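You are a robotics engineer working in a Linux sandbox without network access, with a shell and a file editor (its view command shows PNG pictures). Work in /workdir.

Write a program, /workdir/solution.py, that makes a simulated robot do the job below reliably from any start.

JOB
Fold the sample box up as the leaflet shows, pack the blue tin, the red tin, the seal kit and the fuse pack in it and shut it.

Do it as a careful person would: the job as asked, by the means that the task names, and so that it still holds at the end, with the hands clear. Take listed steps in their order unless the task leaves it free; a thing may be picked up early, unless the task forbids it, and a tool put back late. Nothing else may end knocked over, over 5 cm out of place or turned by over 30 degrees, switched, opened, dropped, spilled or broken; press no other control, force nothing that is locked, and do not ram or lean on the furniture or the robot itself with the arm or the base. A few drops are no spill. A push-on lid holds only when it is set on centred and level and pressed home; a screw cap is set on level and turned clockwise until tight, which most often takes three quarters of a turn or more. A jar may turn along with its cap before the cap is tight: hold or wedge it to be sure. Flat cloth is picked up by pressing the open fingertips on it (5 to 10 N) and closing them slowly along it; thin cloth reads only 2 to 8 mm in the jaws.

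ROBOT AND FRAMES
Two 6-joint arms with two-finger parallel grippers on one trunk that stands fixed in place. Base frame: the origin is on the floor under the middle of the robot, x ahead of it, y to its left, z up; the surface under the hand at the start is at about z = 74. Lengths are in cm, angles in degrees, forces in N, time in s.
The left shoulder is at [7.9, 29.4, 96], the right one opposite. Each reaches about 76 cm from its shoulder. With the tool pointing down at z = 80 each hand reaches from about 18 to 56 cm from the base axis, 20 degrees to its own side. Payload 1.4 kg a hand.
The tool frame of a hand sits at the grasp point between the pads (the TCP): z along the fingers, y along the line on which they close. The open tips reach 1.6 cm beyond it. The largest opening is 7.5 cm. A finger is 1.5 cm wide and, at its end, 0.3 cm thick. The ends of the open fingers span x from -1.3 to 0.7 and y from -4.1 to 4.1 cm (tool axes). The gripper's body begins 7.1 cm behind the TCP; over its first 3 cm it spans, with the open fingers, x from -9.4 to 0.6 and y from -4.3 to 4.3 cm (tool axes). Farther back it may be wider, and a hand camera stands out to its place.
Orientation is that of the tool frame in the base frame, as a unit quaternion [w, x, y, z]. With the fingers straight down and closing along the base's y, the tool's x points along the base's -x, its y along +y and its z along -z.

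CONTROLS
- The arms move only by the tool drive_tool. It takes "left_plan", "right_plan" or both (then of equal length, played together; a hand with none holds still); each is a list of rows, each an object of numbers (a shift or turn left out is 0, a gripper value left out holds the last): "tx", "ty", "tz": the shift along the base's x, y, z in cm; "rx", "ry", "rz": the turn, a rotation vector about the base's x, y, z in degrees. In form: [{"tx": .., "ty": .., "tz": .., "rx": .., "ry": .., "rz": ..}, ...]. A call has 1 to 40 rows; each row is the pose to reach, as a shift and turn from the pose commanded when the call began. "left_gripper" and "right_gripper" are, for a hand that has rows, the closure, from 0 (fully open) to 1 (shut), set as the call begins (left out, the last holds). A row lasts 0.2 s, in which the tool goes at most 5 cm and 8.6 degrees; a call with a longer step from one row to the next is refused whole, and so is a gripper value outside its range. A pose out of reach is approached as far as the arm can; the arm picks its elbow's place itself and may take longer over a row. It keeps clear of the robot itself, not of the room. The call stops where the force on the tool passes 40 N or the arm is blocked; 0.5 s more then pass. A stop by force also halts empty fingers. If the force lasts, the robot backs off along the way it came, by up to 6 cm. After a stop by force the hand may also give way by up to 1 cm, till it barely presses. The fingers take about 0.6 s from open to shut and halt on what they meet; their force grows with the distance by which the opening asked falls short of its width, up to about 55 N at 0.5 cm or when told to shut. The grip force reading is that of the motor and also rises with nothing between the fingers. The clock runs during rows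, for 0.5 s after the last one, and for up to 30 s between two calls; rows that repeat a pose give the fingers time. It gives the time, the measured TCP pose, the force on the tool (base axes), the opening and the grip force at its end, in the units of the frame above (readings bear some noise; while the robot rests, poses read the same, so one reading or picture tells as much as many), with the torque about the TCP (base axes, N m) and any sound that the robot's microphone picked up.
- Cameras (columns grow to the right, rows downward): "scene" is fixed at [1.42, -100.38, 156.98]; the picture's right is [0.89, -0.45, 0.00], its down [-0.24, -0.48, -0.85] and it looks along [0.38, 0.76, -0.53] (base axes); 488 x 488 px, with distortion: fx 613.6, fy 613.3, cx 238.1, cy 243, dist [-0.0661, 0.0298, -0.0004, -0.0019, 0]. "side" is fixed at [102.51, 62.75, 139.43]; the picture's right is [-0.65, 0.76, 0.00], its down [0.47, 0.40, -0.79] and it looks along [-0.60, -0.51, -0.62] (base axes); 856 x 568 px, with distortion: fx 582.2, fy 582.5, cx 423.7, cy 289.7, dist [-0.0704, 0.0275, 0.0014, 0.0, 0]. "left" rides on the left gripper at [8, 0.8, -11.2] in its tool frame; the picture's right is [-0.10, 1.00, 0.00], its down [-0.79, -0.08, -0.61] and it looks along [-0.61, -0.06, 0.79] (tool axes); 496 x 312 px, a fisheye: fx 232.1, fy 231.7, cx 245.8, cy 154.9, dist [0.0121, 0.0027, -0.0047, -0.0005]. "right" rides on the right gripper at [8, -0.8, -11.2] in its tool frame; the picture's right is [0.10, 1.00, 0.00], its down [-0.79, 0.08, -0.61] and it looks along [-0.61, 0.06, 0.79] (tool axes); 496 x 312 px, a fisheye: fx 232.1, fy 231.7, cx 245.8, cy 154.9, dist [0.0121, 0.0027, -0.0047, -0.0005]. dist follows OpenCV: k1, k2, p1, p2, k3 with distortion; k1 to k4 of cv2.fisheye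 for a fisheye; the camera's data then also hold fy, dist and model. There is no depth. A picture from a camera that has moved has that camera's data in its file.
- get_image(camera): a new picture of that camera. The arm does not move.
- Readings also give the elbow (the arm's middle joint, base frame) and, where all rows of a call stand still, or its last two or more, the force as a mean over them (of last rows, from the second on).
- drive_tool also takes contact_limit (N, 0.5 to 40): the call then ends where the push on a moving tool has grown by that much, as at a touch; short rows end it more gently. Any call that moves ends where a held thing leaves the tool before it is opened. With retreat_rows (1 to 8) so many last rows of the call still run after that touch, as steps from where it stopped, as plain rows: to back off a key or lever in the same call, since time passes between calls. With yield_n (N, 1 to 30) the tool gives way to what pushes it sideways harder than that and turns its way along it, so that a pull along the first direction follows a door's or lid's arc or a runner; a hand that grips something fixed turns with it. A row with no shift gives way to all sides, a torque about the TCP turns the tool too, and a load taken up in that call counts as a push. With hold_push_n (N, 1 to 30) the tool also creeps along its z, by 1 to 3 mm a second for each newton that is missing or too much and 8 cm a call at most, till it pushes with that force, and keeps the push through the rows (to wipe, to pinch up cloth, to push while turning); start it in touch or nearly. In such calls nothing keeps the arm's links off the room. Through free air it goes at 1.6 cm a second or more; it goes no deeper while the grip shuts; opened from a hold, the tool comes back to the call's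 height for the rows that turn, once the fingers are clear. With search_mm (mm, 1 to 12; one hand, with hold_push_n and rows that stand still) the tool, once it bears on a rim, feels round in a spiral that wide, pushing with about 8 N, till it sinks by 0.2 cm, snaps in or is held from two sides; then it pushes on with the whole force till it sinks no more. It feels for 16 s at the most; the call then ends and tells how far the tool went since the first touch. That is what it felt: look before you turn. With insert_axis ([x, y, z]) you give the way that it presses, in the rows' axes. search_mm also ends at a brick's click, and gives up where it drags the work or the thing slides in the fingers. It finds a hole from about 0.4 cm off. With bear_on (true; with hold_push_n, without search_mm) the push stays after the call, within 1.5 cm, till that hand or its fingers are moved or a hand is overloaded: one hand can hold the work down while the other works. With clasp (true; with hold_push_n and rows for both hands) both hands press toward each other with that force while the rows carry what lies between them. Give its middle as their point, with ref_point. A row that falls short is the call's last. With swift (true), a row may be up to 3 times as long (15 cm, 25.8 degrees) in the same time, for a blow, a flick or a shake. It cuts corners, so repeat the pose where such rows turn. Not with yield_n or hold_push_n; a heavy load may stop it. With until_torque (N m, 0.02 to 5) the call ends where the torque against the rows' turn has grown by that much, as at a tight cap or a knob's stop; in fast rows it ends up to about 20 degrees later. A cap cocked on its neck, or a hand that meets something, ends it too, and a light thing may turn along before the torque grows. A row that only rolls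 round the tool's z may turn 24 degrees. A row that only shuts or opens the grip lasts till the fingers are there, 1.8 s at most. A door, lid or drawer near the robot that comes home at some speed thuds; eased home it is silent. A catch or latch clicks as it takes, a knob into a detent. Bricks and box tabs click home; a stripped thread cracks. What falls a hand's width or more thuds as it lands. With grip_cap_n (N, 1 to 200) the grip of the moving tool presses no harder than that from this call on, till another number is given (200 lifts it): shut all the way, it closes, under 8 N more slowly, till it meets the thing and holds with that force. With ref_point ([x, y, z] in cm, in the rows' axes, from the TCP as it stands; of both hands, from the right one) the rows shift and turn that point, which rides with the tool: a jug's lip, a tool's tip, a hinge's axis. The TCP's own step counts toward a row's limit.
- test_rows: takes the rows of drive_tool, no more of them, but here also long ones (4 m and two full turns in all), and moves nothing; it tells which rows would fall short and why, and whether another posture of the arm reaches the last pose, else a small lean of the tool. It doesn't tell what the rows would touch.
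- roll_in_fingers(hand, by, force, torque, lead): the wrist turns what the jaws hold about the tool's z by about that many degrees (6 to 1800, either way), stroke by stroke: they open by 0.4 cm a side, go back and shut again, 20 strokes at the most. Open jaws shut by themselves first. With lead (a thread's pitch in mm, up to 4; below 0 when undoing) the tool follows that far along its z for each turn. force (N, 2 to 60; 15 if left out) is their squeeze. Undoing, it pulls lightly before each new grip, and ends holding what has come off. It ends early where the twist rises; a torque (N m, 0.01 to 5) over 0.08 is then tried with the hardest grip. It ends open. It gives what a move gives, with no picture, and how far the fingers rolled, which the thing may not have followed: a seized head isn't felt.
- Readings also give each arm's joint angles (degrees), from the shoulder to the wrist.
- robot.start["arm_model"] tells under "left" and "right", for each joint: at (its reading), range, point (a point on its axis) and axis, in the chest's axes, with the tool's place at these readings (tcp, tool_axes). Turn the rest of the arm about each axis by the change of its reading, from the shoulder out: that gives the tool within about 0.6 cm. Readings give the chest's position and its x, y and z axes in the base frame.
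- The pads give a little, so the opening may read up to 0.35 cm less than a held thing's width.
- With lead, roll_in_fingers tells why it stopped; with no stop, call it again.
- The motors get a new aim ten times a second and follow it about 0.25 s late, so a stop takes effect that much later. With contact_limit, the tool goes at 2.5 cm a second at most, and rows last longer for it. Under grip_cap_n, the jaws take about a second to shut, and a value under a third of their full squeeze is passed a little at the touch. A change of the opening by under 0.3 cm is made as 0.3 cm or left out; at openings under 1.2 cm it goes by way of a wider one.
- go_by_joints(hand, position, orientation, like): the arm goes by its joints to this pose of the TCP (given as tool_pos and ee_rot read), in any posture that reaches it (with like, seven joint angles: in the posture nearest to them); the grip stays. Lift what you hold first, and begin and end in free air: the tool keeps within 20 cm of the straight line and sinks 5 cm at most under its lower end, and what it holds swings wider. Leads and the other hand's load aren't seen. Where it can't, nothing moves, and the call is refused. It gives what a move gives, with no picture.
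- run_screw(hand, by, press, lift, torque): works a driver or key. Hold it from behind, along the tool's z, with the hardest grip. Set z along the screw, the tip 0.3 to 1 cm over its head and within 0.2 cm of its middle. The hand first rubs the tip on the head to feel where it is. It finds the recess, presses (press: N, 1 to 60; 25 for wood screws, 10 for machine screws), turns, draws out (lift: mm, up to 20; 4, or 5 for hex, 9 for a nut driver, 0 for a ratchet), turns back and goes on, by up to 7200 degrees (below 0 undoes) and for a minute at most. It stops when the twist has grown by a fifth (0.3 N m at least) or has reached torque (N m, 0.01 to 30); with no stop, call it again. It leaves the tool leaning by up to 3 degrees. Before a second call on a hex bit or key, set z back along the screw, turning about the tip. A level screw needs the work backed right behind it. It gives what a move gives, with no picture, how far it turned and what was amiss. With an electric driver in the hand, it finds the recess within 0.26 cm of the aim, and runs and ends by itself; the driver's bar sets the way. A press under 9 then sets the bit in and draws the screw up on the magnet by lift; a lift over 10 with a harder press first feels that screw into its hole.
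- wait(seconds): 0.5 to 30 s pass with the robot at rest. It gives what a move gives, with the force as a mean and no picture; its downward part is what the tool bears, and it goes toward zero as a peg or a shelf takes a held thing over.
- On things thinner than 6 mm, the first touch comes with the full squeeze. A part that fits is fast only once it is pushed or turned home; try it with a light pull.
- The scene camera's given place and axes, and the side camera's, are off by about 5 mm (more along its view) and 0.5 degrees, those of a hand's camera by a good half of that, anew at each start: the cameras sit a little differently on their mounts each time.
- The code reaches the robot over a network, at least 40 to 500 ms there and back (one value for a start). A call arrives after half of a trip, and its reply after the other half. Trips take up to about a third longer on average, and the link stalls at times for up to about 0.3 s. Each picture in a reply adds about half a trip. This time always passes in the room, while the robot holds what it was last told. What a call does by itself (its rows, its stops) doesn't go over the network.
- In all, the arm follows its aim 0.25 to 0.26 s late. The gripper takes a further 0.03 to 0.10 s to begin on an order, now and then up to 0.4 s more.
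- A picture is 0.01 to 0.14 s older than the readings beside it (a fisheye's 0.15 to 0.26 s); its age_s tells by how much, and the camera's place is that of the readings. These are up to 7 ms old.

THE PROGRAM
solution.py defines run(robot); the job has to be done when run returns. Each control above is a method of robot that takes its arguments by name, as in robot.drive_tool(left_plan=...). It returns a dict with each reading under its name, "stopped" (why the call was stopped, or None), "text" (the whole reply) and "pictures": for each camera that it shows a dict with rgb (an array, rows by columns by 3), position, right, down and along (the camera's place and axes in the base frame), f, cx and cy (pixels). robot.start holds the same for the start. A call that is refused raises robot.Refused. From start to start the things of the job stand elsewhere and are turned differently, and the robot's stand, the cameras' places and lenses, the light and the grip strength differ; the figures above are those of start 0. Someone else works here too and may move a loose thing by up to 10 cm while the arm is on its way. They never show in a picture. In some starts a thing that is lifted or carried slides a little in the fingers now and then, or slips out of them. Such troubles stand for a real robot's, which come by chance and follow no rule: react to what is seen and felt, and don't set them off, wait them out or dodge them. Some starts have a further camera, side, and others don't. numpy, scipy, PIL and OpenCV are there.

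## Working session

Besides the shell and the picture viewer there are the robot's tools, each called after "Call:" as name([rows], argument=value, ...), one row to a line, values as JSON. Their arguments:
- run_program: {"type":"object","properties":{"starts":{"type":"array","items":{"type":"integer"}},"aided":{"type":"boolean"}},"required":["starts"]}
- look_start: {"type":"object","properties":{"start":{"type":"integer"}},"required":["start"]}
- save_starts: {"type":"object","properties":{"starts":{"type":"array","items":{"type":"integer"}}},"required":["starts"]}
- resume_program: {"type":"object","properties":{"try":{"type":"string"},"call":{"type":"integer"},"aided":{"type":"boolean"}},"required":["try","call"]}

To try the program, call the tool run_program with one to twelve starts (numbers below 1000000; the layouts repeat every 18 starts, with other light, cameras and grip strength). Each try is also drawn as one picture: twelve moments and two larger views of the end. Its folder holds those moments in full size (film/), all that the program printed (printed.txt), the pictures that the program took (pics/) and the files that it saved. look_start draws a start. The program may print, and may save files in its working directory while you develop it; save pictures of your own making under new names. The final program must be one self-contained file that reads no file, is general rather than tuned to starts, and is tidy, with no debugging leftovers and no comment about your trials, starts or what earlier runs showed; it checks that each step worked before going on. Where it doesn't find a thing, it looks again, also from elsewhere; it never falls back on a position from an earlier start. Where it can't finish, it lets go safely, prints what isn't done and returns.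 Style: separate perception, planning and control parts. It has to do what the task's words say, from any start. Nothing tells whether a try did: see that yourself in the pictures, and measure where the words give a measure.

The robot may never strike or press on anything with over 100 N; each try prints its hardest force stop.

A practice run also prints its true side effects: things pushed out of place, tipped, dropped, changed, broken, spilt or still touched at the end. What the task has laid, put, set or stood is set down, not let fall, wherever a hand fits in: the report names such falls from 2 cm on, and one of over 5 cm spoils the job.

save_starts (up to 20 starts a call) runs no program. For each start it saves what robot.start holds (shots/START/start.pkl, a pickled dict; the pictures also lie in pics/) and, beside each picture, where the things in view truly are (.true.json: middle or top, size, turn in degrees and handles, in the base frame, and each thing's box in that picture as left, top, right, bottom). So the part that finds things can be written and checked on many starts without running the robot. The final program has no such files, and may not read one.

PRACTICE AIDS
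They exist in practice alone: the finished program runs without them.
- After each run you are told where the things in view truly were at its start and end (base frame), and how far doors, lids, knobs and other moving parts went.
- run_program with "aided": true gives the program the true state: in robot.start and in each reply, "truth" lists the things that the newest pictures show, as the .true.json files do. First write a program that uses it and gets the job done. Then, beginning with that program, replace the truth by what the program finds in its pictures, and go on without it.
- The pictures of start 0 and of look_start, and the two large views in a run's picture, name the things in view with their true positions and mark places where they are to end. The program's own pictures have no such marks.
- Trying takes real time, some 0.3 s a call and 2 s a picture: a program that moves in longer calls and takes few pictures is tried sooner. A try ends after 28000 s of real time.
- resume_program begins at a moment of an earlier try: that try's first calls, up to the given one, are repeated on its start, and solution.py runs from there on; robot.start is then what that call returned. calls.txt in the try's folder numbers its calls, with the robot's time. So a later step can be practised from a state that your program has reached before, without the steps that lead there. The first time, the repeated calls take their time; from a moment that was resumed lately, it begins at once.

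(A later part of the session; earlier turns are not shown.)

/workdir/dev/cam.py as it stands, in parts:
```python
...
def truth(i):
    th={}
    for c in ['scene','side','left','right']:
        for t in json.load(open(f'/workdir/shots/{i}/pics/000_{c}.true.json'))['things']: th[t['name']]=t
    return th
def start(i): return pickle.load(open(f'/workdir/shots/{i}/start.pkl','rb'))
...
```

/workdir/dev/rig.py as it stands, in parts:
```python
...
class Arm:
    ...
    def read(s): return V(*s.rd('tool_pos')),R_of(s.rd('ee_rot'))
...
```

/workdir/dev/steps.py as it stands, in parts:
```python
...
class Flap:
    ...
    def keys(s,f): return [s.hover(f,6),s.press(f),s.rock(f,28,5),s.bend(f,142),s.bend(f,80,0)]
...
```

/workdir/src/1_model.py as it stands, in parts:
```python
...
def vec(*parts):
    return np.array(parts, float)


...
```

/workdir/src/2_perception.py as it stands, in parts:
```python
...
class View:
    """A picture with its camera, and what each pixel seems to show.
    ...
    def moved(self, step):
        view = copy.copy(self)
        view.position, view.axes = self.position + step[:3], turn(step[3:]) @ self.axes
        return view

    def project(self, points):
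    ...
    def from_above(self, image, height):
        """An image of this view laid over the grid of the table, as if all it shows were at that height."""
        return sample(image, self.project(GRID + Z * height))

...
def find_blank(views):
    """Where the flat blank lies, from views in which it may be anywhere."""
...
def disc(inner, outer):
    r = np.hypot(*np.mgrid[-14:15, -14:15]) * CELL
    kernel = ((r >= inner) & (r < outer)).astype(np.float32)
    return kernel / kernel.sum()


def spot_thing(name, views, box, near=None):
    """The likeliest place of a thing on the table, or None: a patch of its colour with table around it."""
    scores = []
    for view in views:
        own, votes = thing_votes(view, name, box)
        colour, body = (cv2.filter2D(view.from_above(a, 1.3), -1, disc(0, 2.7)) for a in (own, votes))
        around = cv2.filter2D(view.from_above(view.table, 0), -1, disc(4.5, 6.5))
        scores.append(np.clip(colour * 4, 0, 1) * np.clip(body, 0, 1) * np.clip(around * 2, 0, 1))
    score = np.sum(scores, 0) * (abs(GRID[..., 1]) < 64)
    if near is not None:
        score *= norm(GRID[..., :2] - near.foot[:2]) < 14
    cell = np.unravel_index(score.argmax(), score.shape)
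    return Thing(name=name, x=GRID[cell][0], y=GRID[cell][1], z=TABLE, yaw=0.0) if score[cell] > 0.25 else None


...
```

View /workdir/start0/pics/000_scene.png

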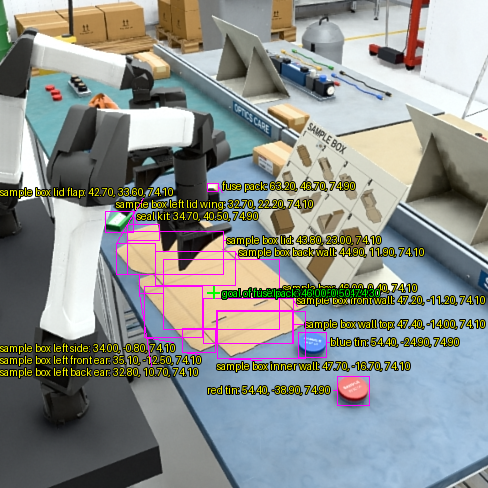

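View /workdir/start0/pics/000_side.png

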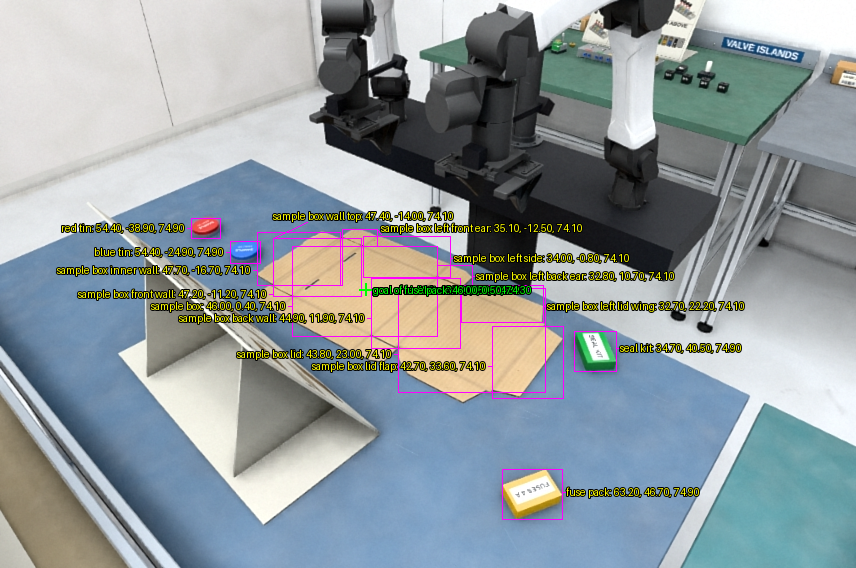

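```bash
cd /workdir/runs; for d in 047_start6 048_start6 052_start6; do echo "--- $d"; cut -c1-190 $d/log.txt | head -48; done; ls 070_start0; cat 070_start0/printed.txt | head
```

```text
--- 047_start6
== sweep
up tip [ -1.51 -11.25   6.22] err 0.7 3 F [0. 3. 2.] gap 4.49 0 [35.8, -4.4, 74.1] -1.0  {front: 89, inner: 10, -fear: 90, -side: 84, +fear: 89, +side: 82, wall top: 9}
b 0 tip [-1.58 -9.53  7.16] err 2.1 5 F [4. 3. 0.] gap 4.47 0 [35.8, -4.4, 74.1] -1.0  {front: 91, inner: 16, -fear: 101, -side: 83, +fear: 98, +side: 82, wall top: 17}
b 25 tip [-1.6  -8.69  6.87] err 2.0 5 F [ 0.  5. -4.] gap 4.47 0 [35.8, -4.4, 74.1] -1.0  {front: 92, inner: 21, -fear: 110, -side: 83, +fear: 105, +side: 82, wall top: 25}
b 50 tip [-1.55 -8.01  6.06] err 1.8 4 F [ 2.  3. -5.] gap 4.49 0 [35.8, -4.4, 74.1] -1.0  {front: 92, inner: 22, -fear: 110, -side: 83, +fear: 105, +side: 81, wall top: 43}
z 5.9 tip [-1.37 -9.22  5.15] err 1.7 4 F [-2. -3. -6.] gap 6.05 2 [35.8, -4.4, 74.1] -1.0  {front: 83, inner: 27, -fear: 88, -side: 84, +fear: 92, +side: 83, wall top: 64}
z 5.3 tip [-1.3  -9.81  4.29] err 1.7 3 F [  1.  -6. -10.] gap 6.07 4 [35.8, -4.4, 74.1] -1.0  {front: 76, inner: 30, -fear: 88, -side: 88, +fear: 88, +side: 88, wall top: 79}
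z 5.2 tip [-1.27 -9.8   4.08] err 1.9 3 F [  1.  -5. -13.] gap 6.09 5 [35.8, -4.4, 74.1] -1.0  {front: 77, inner: 35, -fear: 89, -side: 89, +fear: 89, +side: 89, wall top: 78}
in tip [-1.5  -8.35  4.25] err 0.9 2 F [-1.  0. -2.] gap 4.49 0 [35.8, -4.5, 74.1] -1.0  {front: 82, inner: 32, -fear: 90, -side: 89, +fear: 90, +side: 89, wall top: 79}
8 3.6 tip [-1.41 -8.38  2.68] err 0.9 1 F [ 5.  1. -7.] gap 3.61 1 [35.8, -4.5, 74.1] -1.0  {front: 88, inner: 50, -fear: 90, -side: 90, +fear: 90, +side: 90, wall top: 90}
0 3.3 tip [-1.48 -7.62  1.36] err 1.1 1 F [ 3.  3. -4.] gap 3.34 2 [35.8, -4.5, 74.1] -1.0  {front: 88, inner: 51, -fear: 90, -side: 90, +fear: 90, +side: 90, wall top: 97}
0 3 tip [-1.52 -7.72  1.19] err 0.2 0 F [ 4.  4. -7.] gap 2.96 2 [35.8, -4.5, 74.1] -1.0  {front: 89, inner: 55, -fear: 90, -side: 90, +fear: 90, +side: 90, wall top: 97}
shut tip [-1.53 -8.37  1.15] err 0.4 1 F [ 7.  6. -7.] gap 1.68 26 [35.8, -4.5, 74.1] -1.0  {front: 89, inner: 92, -fear: 90, -side: 88, +fear: 90, +side: 88, wall top: 77}
hard tip [-1.51 -8.79  1.16] err 0.2 0 F [-2.  1. -7.] gap 0.84 58 [35.8, -4.4, 74.1] -1.0  {front: 90, inner: 110, -fear: 90, -side: 88, +fear: 90, +side: 88, wall top: 71}
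ow: [21.49, -22.31, 117.49]
right joints allow a turn about the tool's z of: [90.0, -150.0]
chest position: [-0.02, -0.01, 95.98]
chest axes: [[1.0, 0.0, 0.0003], [0.0, 1.0, 0.0], [-0.0003, 0.0, 1.0]]
open tip [-0.84 -8.07  0.43] err 1.3 2 F [-0.  1. -1.] gap 3.04 0 [35.8, -4.4, 74.1] -1.0  {front: 90, inner: 108, -fear: 90, -side: 88, +fear: 90, +side: 88, wall top: 70}
free tip [-0.89 -8.28  8.03] err 0.4 1 F [-4. -3.  2.] gap 3.04 0 [35.8, -4.4, 74.1] -1.0  {front: 90, inner: 108, -fear: 90, -side: 88, +fear: 90, +side: 88, wall top: 70}
ckpt sweep 196 t 431.9
== home
  TEXT 435.4 ['the right forearm leant on something, up to 12 N']
  TEXT 437.2 ['right SHORT: row 5 (row 5: the arm would meet the other arm; short by 1.0 cm and 1.0 degrees)', 'the right forearm leant on something, up to 14 N']
STOP  [35.8, -4.4, 74.1] -1.0  {front: 90, inner: 108, -bear: 85, -fear: 90, -side: 88, +bear: 84, +fear: 90, +side: 88, wall top: 70}
--- 048_start6
== home
off tip [-0.37  5.15  8.14] err 0.2 0 F [-0.  1.  3.] gap 0.00 0 [35.8, -4.4, 74.2] -1.0  {front: 90, inner: 108, wall top: 70}
look tip [-3.82 -3.76  6.2 ] err 0.4 1 F [ 5. -5.  1.] gap 7.48 0 [35.8, -4.4, 74.2] -1.0  {front: 90, inner: 108, wall top: 70}
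over tip [-0.02 -9.29  9.14] err 0.2 1 F [-3. -3.  1.] gap 0.00 45 [35.8, -4.4, 74.2] -1.0  {front: 90, inner: 108, wall top: 70}
  TEXT 445.6 ['right SHORT: row 1 (row 1: the arm would meet the other arm; short by 0.7 cm and 0.0 degrees)']
STOP  [35.8, -4.4, 74.2] -1.0  {front: 90, inner: 108, -bear: 85, -fear: 90, -side: 88, +bear: 84, +fear: 90, +side: 88, wall top: 70}
--- 052_start6
== home
6 tip [ -1.62 -10.     1.59] err 0.2 1 F [-1. -8. -3.] gap 3.09 3 [35.8, -4.4, 74.1] -1.0  {}
    [89.8, 69.7, 108.4]
10 tip [-1.56 -9.94  1.56] err 0.2 1 F [  0. -10.  -5.] gap 3.11 4 [35.8, -4.5, 74.1] -1.0  {}
    [89.8, 69.7, 108.5]
14 tip [-1.43 -9.94  1.47] err 1.4 4 F [  0. -10.  -6.] gap 3.13 5 [35.8, -5.8, 74.1] -1.0  {}
    [89.8, 69.5, 109.1]
17 tip [-1.69 -9.83  0.94] err 3.9 9 F [ 0. -9. -4.] gap 3.13 4 [35.5, -8.4, 74.1] -1.0  {}
    [89.7, 76.3, 104.0]
off tip [-2.17 -7.83  1.2 ] err 2.8 6 F [5. 8. 1.] gap 3.09 2 [35.5, -8.4, 74.2] -1.0 1 {}
    [90.5, 76.8, 102.2]
cap tip [-2.12 -8.62  1.57] err 3.1 6 F [ 1.  8. -2.] gap 1.01 21 [35.5, -7.8, 74.3] -1.0 1 {}
    [90.5, 76.8, 103.5]
20 tip [-2.42 -8.75  1.26] err 3.3 7 F [ -1.   5. -23.] gap 1.05 24 [35.6, -7.8, 74.1] -1.0  {}
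    [90.5, 78.7, 101.7]
  TEXT 458.9 ['heard: click, click']
30 tip [-2.62 -8.85  1.21] err 3.4 7 F [  2.   8. -32.] gap 1.07 24 [35.6, -7.8, 74.1] -1.0  {}
    [90.5, 79.4, 101.0]
open tip [-2.12 -8.23  1.18] err 2.7 5 F [1. 6. 0.] gap 2.02 3 [35.6, -7.7, 74.2] -1.0  {}
    [90.5, 78.8, 100.2]
free tip [-2.2  -8.48  8.11] err 0.4 1 F [1. 1. 3.] gap 1.97 0 [35.6, -7.7, 74.1] -1.0  {}
    [89.5, 78.8, 100.2]
ckpt home 215 t 463.1
calls.txt
dragtest.pkl
film
film.png
joints.txt
log.txt
pics
printed.txt
solution.py
ckpt dragtest 16
```

```bash
cd /workdir/dev; python3 -c "
from cam import *
for i in range(18):
    t=truth(i); b=t['sample box']
    print(i,b['centre'][:2],b['yaw'],*[(n[:4],t[n]['centre'][:2]) for n in ('blue tin','red tin','seal kit','fuse pack')], 'side' in start(i)['pictures'])
print(truth(0)['fuse pack']); print(truth(0).keys()); print(truth(0)['sample box'])
s=start(0); print(s.keys()); print(s['arm_model']['left'])
"
```

```text
0 [46.0, 0.4] 6.0 ('blue', [54.4, -24.9]) ('red ', [54.4, -38.9]) ('seal', [34.7, 40.5]) ('fuse', [63.2, 46.7]) True
1 [33.1, -12.1] 4.0 ('blue', [40.4, -39.5]) ('red ', [28.9, -43.5]) ('seal', [54.9, 21.3]) ('fuse', [35.4, 30.8]) True
2 [44.0, -8.6] -5.0 ('blue', [42.9, -35.8]) ('red ', [52.6, -48.8]) ('seal', [70.3, 23.3]) ('fuse', [45.9, 37.9]) True
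3 [31.2, 0.7] -9.0 ('blue', [50.9, -26.6]) ('red ', [24.0, -24.6]) ('seal', [45.6, 41.1]) ('fuse', [32.9, 53.1]) True
4 [40.9, 2.1] 169.0 ('blue', [56.0, -26.7]) ('red ', [28.3, -38.5]) ('seal', [50.0, 26.9]) ('fuse', [29.4, 35.8]) True
5 [45.0, 7.1] -4.0 ('blue', [54.8, -21.1]) ('red ', [27.6, -34.6]) ('seal', [62.6, 45.1]) ('fuse', [38.7, 50.0]) True
6 [39.1, -6.4] 10.0 ('blue', [49.8, -34.0]) ('red ', [41.3, -41.3]) ('seal', [56.4, 25.5]) ('fuse', [43.1, 35.6]) True
7 [45.2, 0.2] 32.0 ('blue', [62.4, -24.5]) ('red ', [34.6, -23.5]) ('seal', [59.5, 39.1]) ('fuse', [45.8, 37.1]) True
8 [36.0, -8.8] -2.0 ('blue', [41.6, -39.4]) ('red ', [25.1, -39.5]) ('seal', [55.2, 25.8]) ('fuse', [23.4, 33.8]) True
9 [32.8, 6.7] -6.0 ('blue', [58.6, -17.6]) ('red ', [27.9, -31.3]) ('seal', [48.5, 44.2]) ('fuse', [27.2, 48.5]) True
10 [41.3, 8.3] -13.0 ('blue', [40.2, -35.4]) ('red ', [51.4, -22.0]) ('seal', [36.4, 56.6]) ('fuse', [27.3, 46.9]) True
11 [47.6, -4.5] 13.0 ('blue', [52.3, -41.9]) ('red ', [41.2, -42.6]) ('seal', [54.2, 40.7]) ('fuse', [39.3, 37.9]) True
12 [45.6, -13.4] 23.0 ('blue', [73.0, -28.5]) ('red ', [39.8, -39.3]) ('seal', [51.8, 20.1]) ('fuse', [53.0, 39.2]) True
13 [35.5, -8.9] 19.0 ('blue', [61.9, -35.6]) ('red ', [31.3, -37.2]) ('seal', [32.2, 37.8]) ('fuse', [43.1, 34.1]) True
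14 [33.7, -14.0] 28.0 ('blue', [31.3, -45.6]) ('red ', [51.8, -43.9]) ('seal', [47.9, 15.3]) ('fuse', [52.2, 35.6]) True
15 [42.4, 0.7] -5.0 ('blue', [68.7, -15.9]) ('red ', [44.1, -25.5]) ('seal', [46.2, 52.8]) ('fuse', [30.4, 45.5]) True
16 [41.0, -14.6] 1.0 ('blue', [43.6, -42.5]) ('red ', [46.3, -52.4]) ('seal', [61.9, 33.5]) ('fuse', [29.4, 23.5]) True
17 [37.8, 4.7] -17.0 ('blue', [31.9, -29.3]) ('red ', [45.4, -19.9]) ('seal', [47.6, 48.2]) ('fuse', [31.6, 47.6]) True
{'name': 'fuse pack', 'centre': [63.2, 46.7, 74.9], 'size': [6.2, 4.0, 1.8], 'yaw': -28.0, 'tilt': 0, 'foot_top_z': [74.0, 75.8], 'box': [418, 208, 442, 232]}
dict_keys(['sample box', 'blue tin', 'sample box inside', 'red tin', 'seal kit', 'fuse pack', 'sample box left front ear', 'sample box left lid wing', 'sample box left side', 'sample box left back ear', 'sample box lid', 'sample box back wall', 'sample box front wall', 'sample box wall top', 'sample box lid flap', 'sample box inner wall'])
{'name': 'sample box', 'centre': [46.0, 0.4, 74.1], 'size': [19.3, 18.3, 0.3], 'yaw': 6.0, 'tilt': 0, 'foot_top_z': [74.0, 74.3], 'box': [245, 95, 365, 192]}
dict_keys(['stopped', 'text', 't', 'left_tool_pos', 'left_ee_rot', 'left_ft_force', 'left_ft_torque', 'left_finger_gap', 'left_finger_force', 'left_joint angles', 'left_elbow', 'right_tool_pos', 'right_ee_rot', 'right_ft_force', 'right_ft_torque', 'right_finger_gap', 'right_finger_force', 'right_joint angles', 'right_elbow', 'chest position', 'chest axes', 'pictures', 'arm_model'])
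{'at': [17.07, 14.83, 0.0, 94.25, 70.79, 89.65, 17.04], 'range': [[-148.0, 173.0], [-88.0, 118.0], [0.0, 0.0], [2.0, 175.0], [-88.0, 88.0], [2.0, 178.0], [-118.0, 118.0]], 'point': [[6.0, 30.0, -4.09], [7.91, 29.41, 0.0], [7.91, 29.41, 0.0], [14.37, 27.43, 25.52], [38.38, 20.05, 23.18], [42.17, 18.89, 15.79], [38.4, 20.03, 12.25]], 'axis': [[0.0, 0.0, -1.0], [0.2936, 0.9559, 0.0], [0.0, 0.0, 0.0], [0.2936, 0.9559, 0.0], [0.2936, 0.9559, 0.0], [0.9559, -0.2936, 0.0023], [-0.0004, 0.0065, 1.0]], 'slides': [False, False, False, False, False, False, False], 'tcp': [34.0, 19.94, -0.85], 'tool_axes': [[-1.0, 0.0006, -0.0004], [0.0006, 1.0, -0.0065], [0.0004, -0.0065, -1.0]]}
```

```bash
cd /workdir/dev; cat > t2.py <<'E'
import sys,time,pickle,json; sys.path.insert(0,'/workdir/dev')
from cam import truth,start
exec(open('/workdir/src/1_model.py').read()+open('/workdir/src/2_perception.py').read())
T=[]
for i in (3,5,8,14):
    s=start(i); t=truth(i); row=[]
    vs={k:View(p,(1.,3.) if k in('left','right') else (.6,.5)) for k,p in s['pictures'].items()}
    f=find_blank(list(vs.values())); b=f.box; views=[v.moved(m) for v,m in zip(vs.values(),f.moves)]
    x=spot_thing('fuse pack',views,b); print(i,x,t['fuse pack']['centre'])
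    for k,v in zip(vs,views):
        if k in('scene','side'):
            im=s['pictures'][k]['rgb'].copy()
            for P,c in ((x.foot,(255,0,0)),(vec(*t['fuse pack']['centre']),(0,255,0))): cv2.circle(im,tuple(np.int32(v.project(P))),22,c,2)
            row.append(cv2.resize(im,(im.shape[1]*300//im.shape[0],300),interpolation=cv2.INTER_AREA))
    T.append(np.hstack(row))
cv2.imwrite('/tmp/w/a.png',np.vstack([np.hstack(T[:2]),np.hstack(T[2:])])[...,::-1])
E
mkdir -p /tmp/w; python3 t2.py
```

```text
3 {'name': 'fuse pack', 'x': np.float64(73.0), 'y': np.float64(53.5), 'z': 74.0, 'yaw': 0.0} [32.9, 53.1, 74.9]
5 {'name': 'fuse pack', 'x': np.float64(77.5), 'y': np.float64(50.0), 'z': 74.0, 'yaw': 0.0} [38.7, 50.0, 74.9]
8 {'name': 'fuse pack', 'x': np.float64(81.0), 'y': np.float64(40.0), 'z': 74.0, 'yaw': 0.0} [23.4, 33.8, 74.9]
14 {'name': 'fuse pack', 'x': np.float64(73.5), 'y': np.float64(39.5), 'z': 74.0, 'yaw': 0.0} [52.2, 35.6, 74.9]
```

View /tmp/w/a.png

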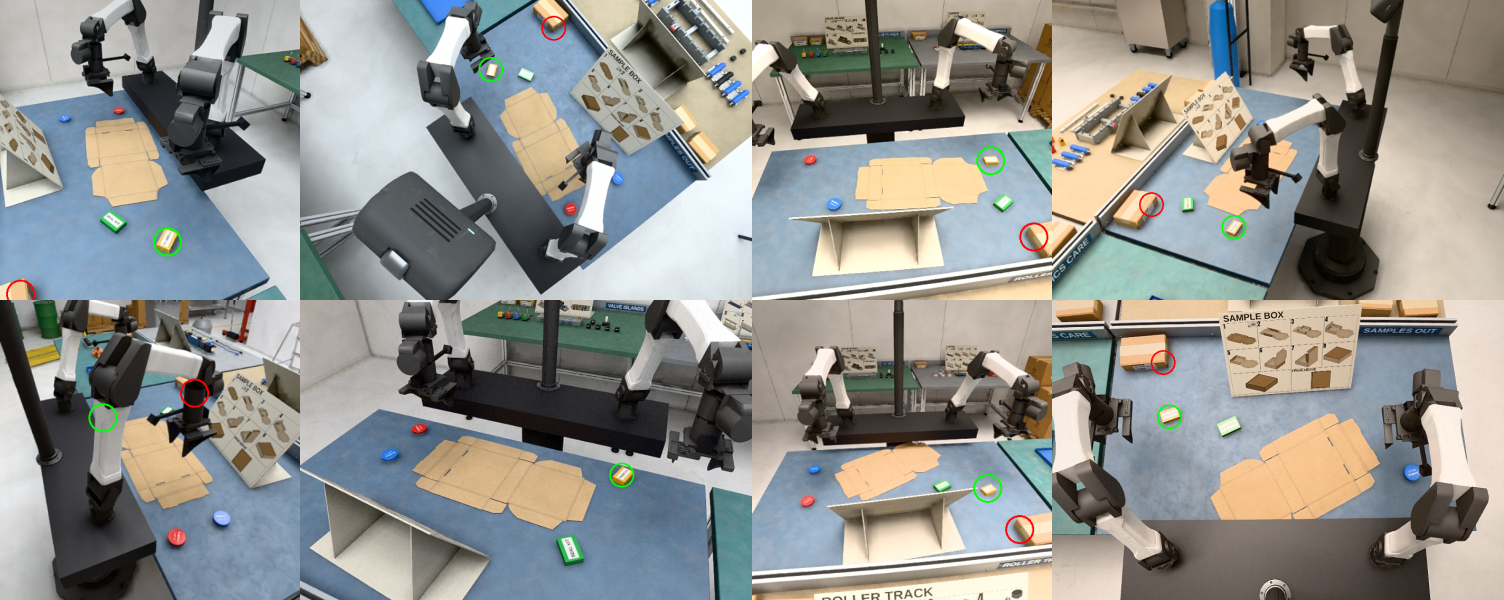

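```bash
cd /workdir/dev; python3 - <<'E'
p='/workdir/src/2_perception.py'; s=open(p).read()
old=s[s.index("        around = cv2.filter2D(view.from_above(view.table, 0)"):s.index("    score = np.sum(scores, 0)")]
new='''        table, more = (cv2.filter2D(view.from_above(a, 0.5), -1, disc(5, 7)) for a in (view.table, own))
        alone = np.clip(table * 2, 0, 1) * np.clip(1.3 - 8 * more, 0, 1)
        scores.append(np.clip(colour * 4, 0, 1) * np.clip(body, 0, 1) * alone + 0.5 * np.minimum(body + 0.5, 0))
'''
open(p,'w').write(s.replace(old,new))
E
python3 t1.py | cut -c1-150; python3 t1.py x | cut -c1-150
```

```text
0 [-0.16  0.32 -0.4 ] 0.88 [np.float64(0.89), np.float64(0.87), np.float64(0.85), np.float64(0.88)] ['0.2/0', '0.1/0', '0.3/0', '0.3/0'] 26.0 1.4 1.3
1 [-0.18  0.04 -0.48] 0.81 [np.float64(0.9), np.float64(0.85), np.float64(0.87), np.float64(0.67)] ['0.4/0', '0.4/0', '0.1/0', '0.1/0'] 17.0 1.3 1.2
2 [-0.3  -0.23  0.04] 0.86 [np.float64(0.92), np.float64(0.91), np.float64(0.87), np.float64(0.82)] ['0.7/0', '0.9/0', '0.5/3', '0.4/1'] 22.0 1.0 1.3
3 [ 0.1  -0.49  0.24] 0.67 [np.float64(0.93), np.float64(0.89), np.float64(0.03), np.float64(0.78)] ['1.0/0', '0.9/0', '0.5/0', '0.5/-1'] 12.5 1.0 1.2
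4 [ 0.28 -0.05 -0.22] 0.89 [np.float64(0.93), np.float64(0.9), np.float64(0.89), np.float64(0.88)] ['0.3/0', '0.3/0', '0.5/2', '0.3/1'] 17.5 1.0 1.2
5 [-0.22  0.1  -0.48] 0.83 [np.float64(0.84), np.float64(0.86), np.float64(0.85), np.float64(0.74)] ['0.3/0', '0.2/0', '0.2/0', '0.2/0'] 17.0 1.2 1.3
6 [-0.14 -0.21 -0.56] 0.83 [np.float64(0.85), np.float64(0.85), np.float64(0.83), np.float64(0.81)] ['0.4/0', '0.4/0', '0.2/1', '0.3/0'] 17.0 1.1 1.4
7 [-0.26  0.26  0.09] 0.86 [np.float64(0.86), np.float64(0.86), np.float64(0.79), np.float64(0.92)] ['0.3/0', '0.4/0', '0.4/0', '0.3/0'] 26.5 1.2 1.2
8 [0.12 0.45 0.01] 0.84 [np.float64(0.75), np.float64(0.87), np.float64(0.89), np.float64(0.85)] ['0.1/0', '0.3/0', '0.4/1', '0.4/-2'] 17.5 1.1 1.2
9 [-0.11 -0.06 -0.55] 0.87 [np.float64(0.87), np.float64(0.9), np.float64(0.92), np.float64(0.81)] ['0.3/0', '0.5/0', '0.3/1', '0.1/2'] 17.0 1.2 1.2
10 [-0.2   0.34 -0.34] 0.87 [np.float64(0.92), np.float64(0.92), np.float64(0.84), np.float64(0.72)] ['0.4/0', '0.2/0', '0.4/1', '0.4/0'] 17.0 0.9 1.1
11 [ 0.32 -0.46 -0.51] 0.86 [np.float64(0.87), np.float64(0.87), np.float64(0.92), np.float64(0.88)] ['0.8/0', '0.8/0', '0.6/0', '0.6/0'] 27.0 1.0 1.1
12 [ 0.12 -0.11 -0.09] 0.89 [np.float64(0.92), np.float64(0.88), np.float64(0.97), np.float64(0.84)] ['0.4/0', '0.4/0', '0.2/-1', '0.2/-1'] 26.5 0.9 1
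13 [ 0.07 -0.49 -0.  ] 0.86 [np.float64(0.91), np.float64(0.87), np.float64(0.83), np.float64(0.78)] ['0.6/0', '0.8/0', '0.4/1', '0.6/0'] 17.0 0.9 1.0
14 [ 0.45 -0.09 -0.67] 0.83 [np.float64(0.88), np.float64(0.93), np.float64(0.9), np.float64(0.71)] ['0.6/0', '0.9/0', '0.7/0', '0.6/2'] 13.0 1.0 1.1
15 [ 0.02 -0.25  0.09] 0.88 [np.float64(0.88), np.float64(0.89), np.float64(0.86), np.float64(0.88)] ['0.5/0', '0.6/0', '0.4/-1', '0.3/0'] 22.0 1.0 1.
16 [-0.54 -0.03 -0.39] 0.87 [np.float64(0.93), np.float64(0.88), np.float64(0.83), np.float64(0.81)] ['0.5/0', '0.4/0', '0.3/-3', '0.6/1'] 21.5 1.0 1.
17 [ 0.29 -0.32  0.2 ] 0.89 [np.float64(0.92), np.float64(0.91), np.float64(0.83), np.float64(0.88)] ['0.8/0', '0.8/0', '0.4/-1', '0.4/-1'] 17.0 1.0 1
0 [ 0.32  0.7  -0.44] 0.88 [np.float64(0.9), np.float64(0.89), np.float64(0.87)] ['0.7/0', '0.7/0', '0.8/0', '0.9/4'] 26.5 0.8 0.8
1 [-0.21 -0.19 -0.3 ] 0.86 [np.float64(0.89), np.float64(0.84), np.float64(0.82)] ['0.5/0', '0.5/0', '0.4/2', '0.3/1'] 17.0 0.8 0.8
2 [-0.77 -0.22 -0.25] 0.91 [np.float64(0.9), np.float64(0.89), np.float64(0.85)] ['1.1/0', '1.3/0', '0.8/-1', '0.5/0'] 21.5 0.8 0.8
3 [ 0.29 -0.56  0.3 ] 0.62 [np.float64(0.9), np.float64(0.88), np.float64(0.04)] ['1.3/0', '1.0/0', '0.6/0', '41.4/-45'] 12.5 0.8 1.1
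4 [ 0.06 -0.25 -0.45] 0.9 [np.float64(0.94), np.float64(0.91), np.float64(0.87)] ['0.7/0', '0.3/0', '0.4/-1', '0.2/0'] 17.0 0.9 0.8
5 [-0.25  0.09 -0.41] 0.85 [np.float64(0.83), np.float64(0.9), np.float64(0.88)] ['0.3/0', '0.1/0', '0.3/0', '0.3/1'] 17.0 0.9 0.8
6 [-0.06 -0.38 -0.55] 0.85 [np.float64(0.83), np.float64(0.85), np.float64(0.84)] ['0.7/0', '0.7/0', '0.4/1', '0.5/0'] 17.5 0.9 0.8
7 [-0.6   0.14 -0.17] 0.85 [np.float64(0.85), np.float64(0.87), np.float64(0.86)] ['0.9/0', '0.8/0', '0.4/0', '0.3/-2'] 26.0 0.8 0.9
8 [ 0.39  0.39 -0.12] 0.83 [np.float64(0.75), np.float64(0.88), np.float64(0.91)] ['0.3/0', '0.4/0', '0.6/-2', '59.1/25'] 18.0 0.8 0.9
9 [-0.23  0.19 -0.57] 0.88 [np.float64(0.9), np.float64(0.91), np.float64(0.89)] ['0.4/0', '0.4/0', '0.0/1', '0.2/0'] 17.0 1.0 1.0
10 [-0.43  0.53 -0.46] 0.89 [np.float64(0.93), np.float64(0.93), np.float64(0.86)] ['0.8/0', '0.6/0', '0.7/0', '0.6/0'] 17.0 0.8 0.9
11 [ 0.81 -0.46 -0.37] 0.87 [np.float64(0.86), np.float64(0.85), np.float64(0.88)] ['1.3/0', '1.3/0', '0.9/0', '0.9/1'] 27.5 0.8 0.8
12 [ 0.29 -0.16 -0.1 ] 0.91 [np.float64(0.92), np.float64(0.86), np.float64(0.92)] ['1.0/0', '0.6/0', '0.4/-1', '37.4/-73'] 26.5 0.9 0.8
13 [ 0.12 -0.4  -0.13] 0.89 [np.float64(0.94), np.float64(0.82), np.float64(0.85)] ['0.6/0', '0.6/0', '0.4/-2', '0.6/-1'] 17.0 0.8 0.9
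14 [ 0.39 -0.08 -0.83] 0.93 [np.float64(0.88), np.float64(0.9), np.float64(0.9)] ['0.5/0', '0.7/0', '0.7/0', '0.6/2'] 13.0 0.8 0.8
15 [ 0.06 -0.4   0.01] 0.88 [np.float64(0.89), np.float64(0.9), np.float64(0.86)] ['0.5/0', '0.7/0', '0.6/0', '0.4/1'] 22.0 0.8 0.8
16 [-0.57 -0.04 -0.3 ] 0.89 [np.float64(0.94), np.float64(0.94), np.float64(0.81)] ['0.6/0', '0.4/0', '0.5/-6', '0.7/-1'] 21.5 0.8 0.9
17 [ 0.3  -0.38  0.2 ] 0.88 [np.float64(0.91), np.float64(0.9), np.float64(0.84)] ['0.8/0', '1.1/0', '0.4/0', '0.5/-1'] 17.0 1.0 1.0
```

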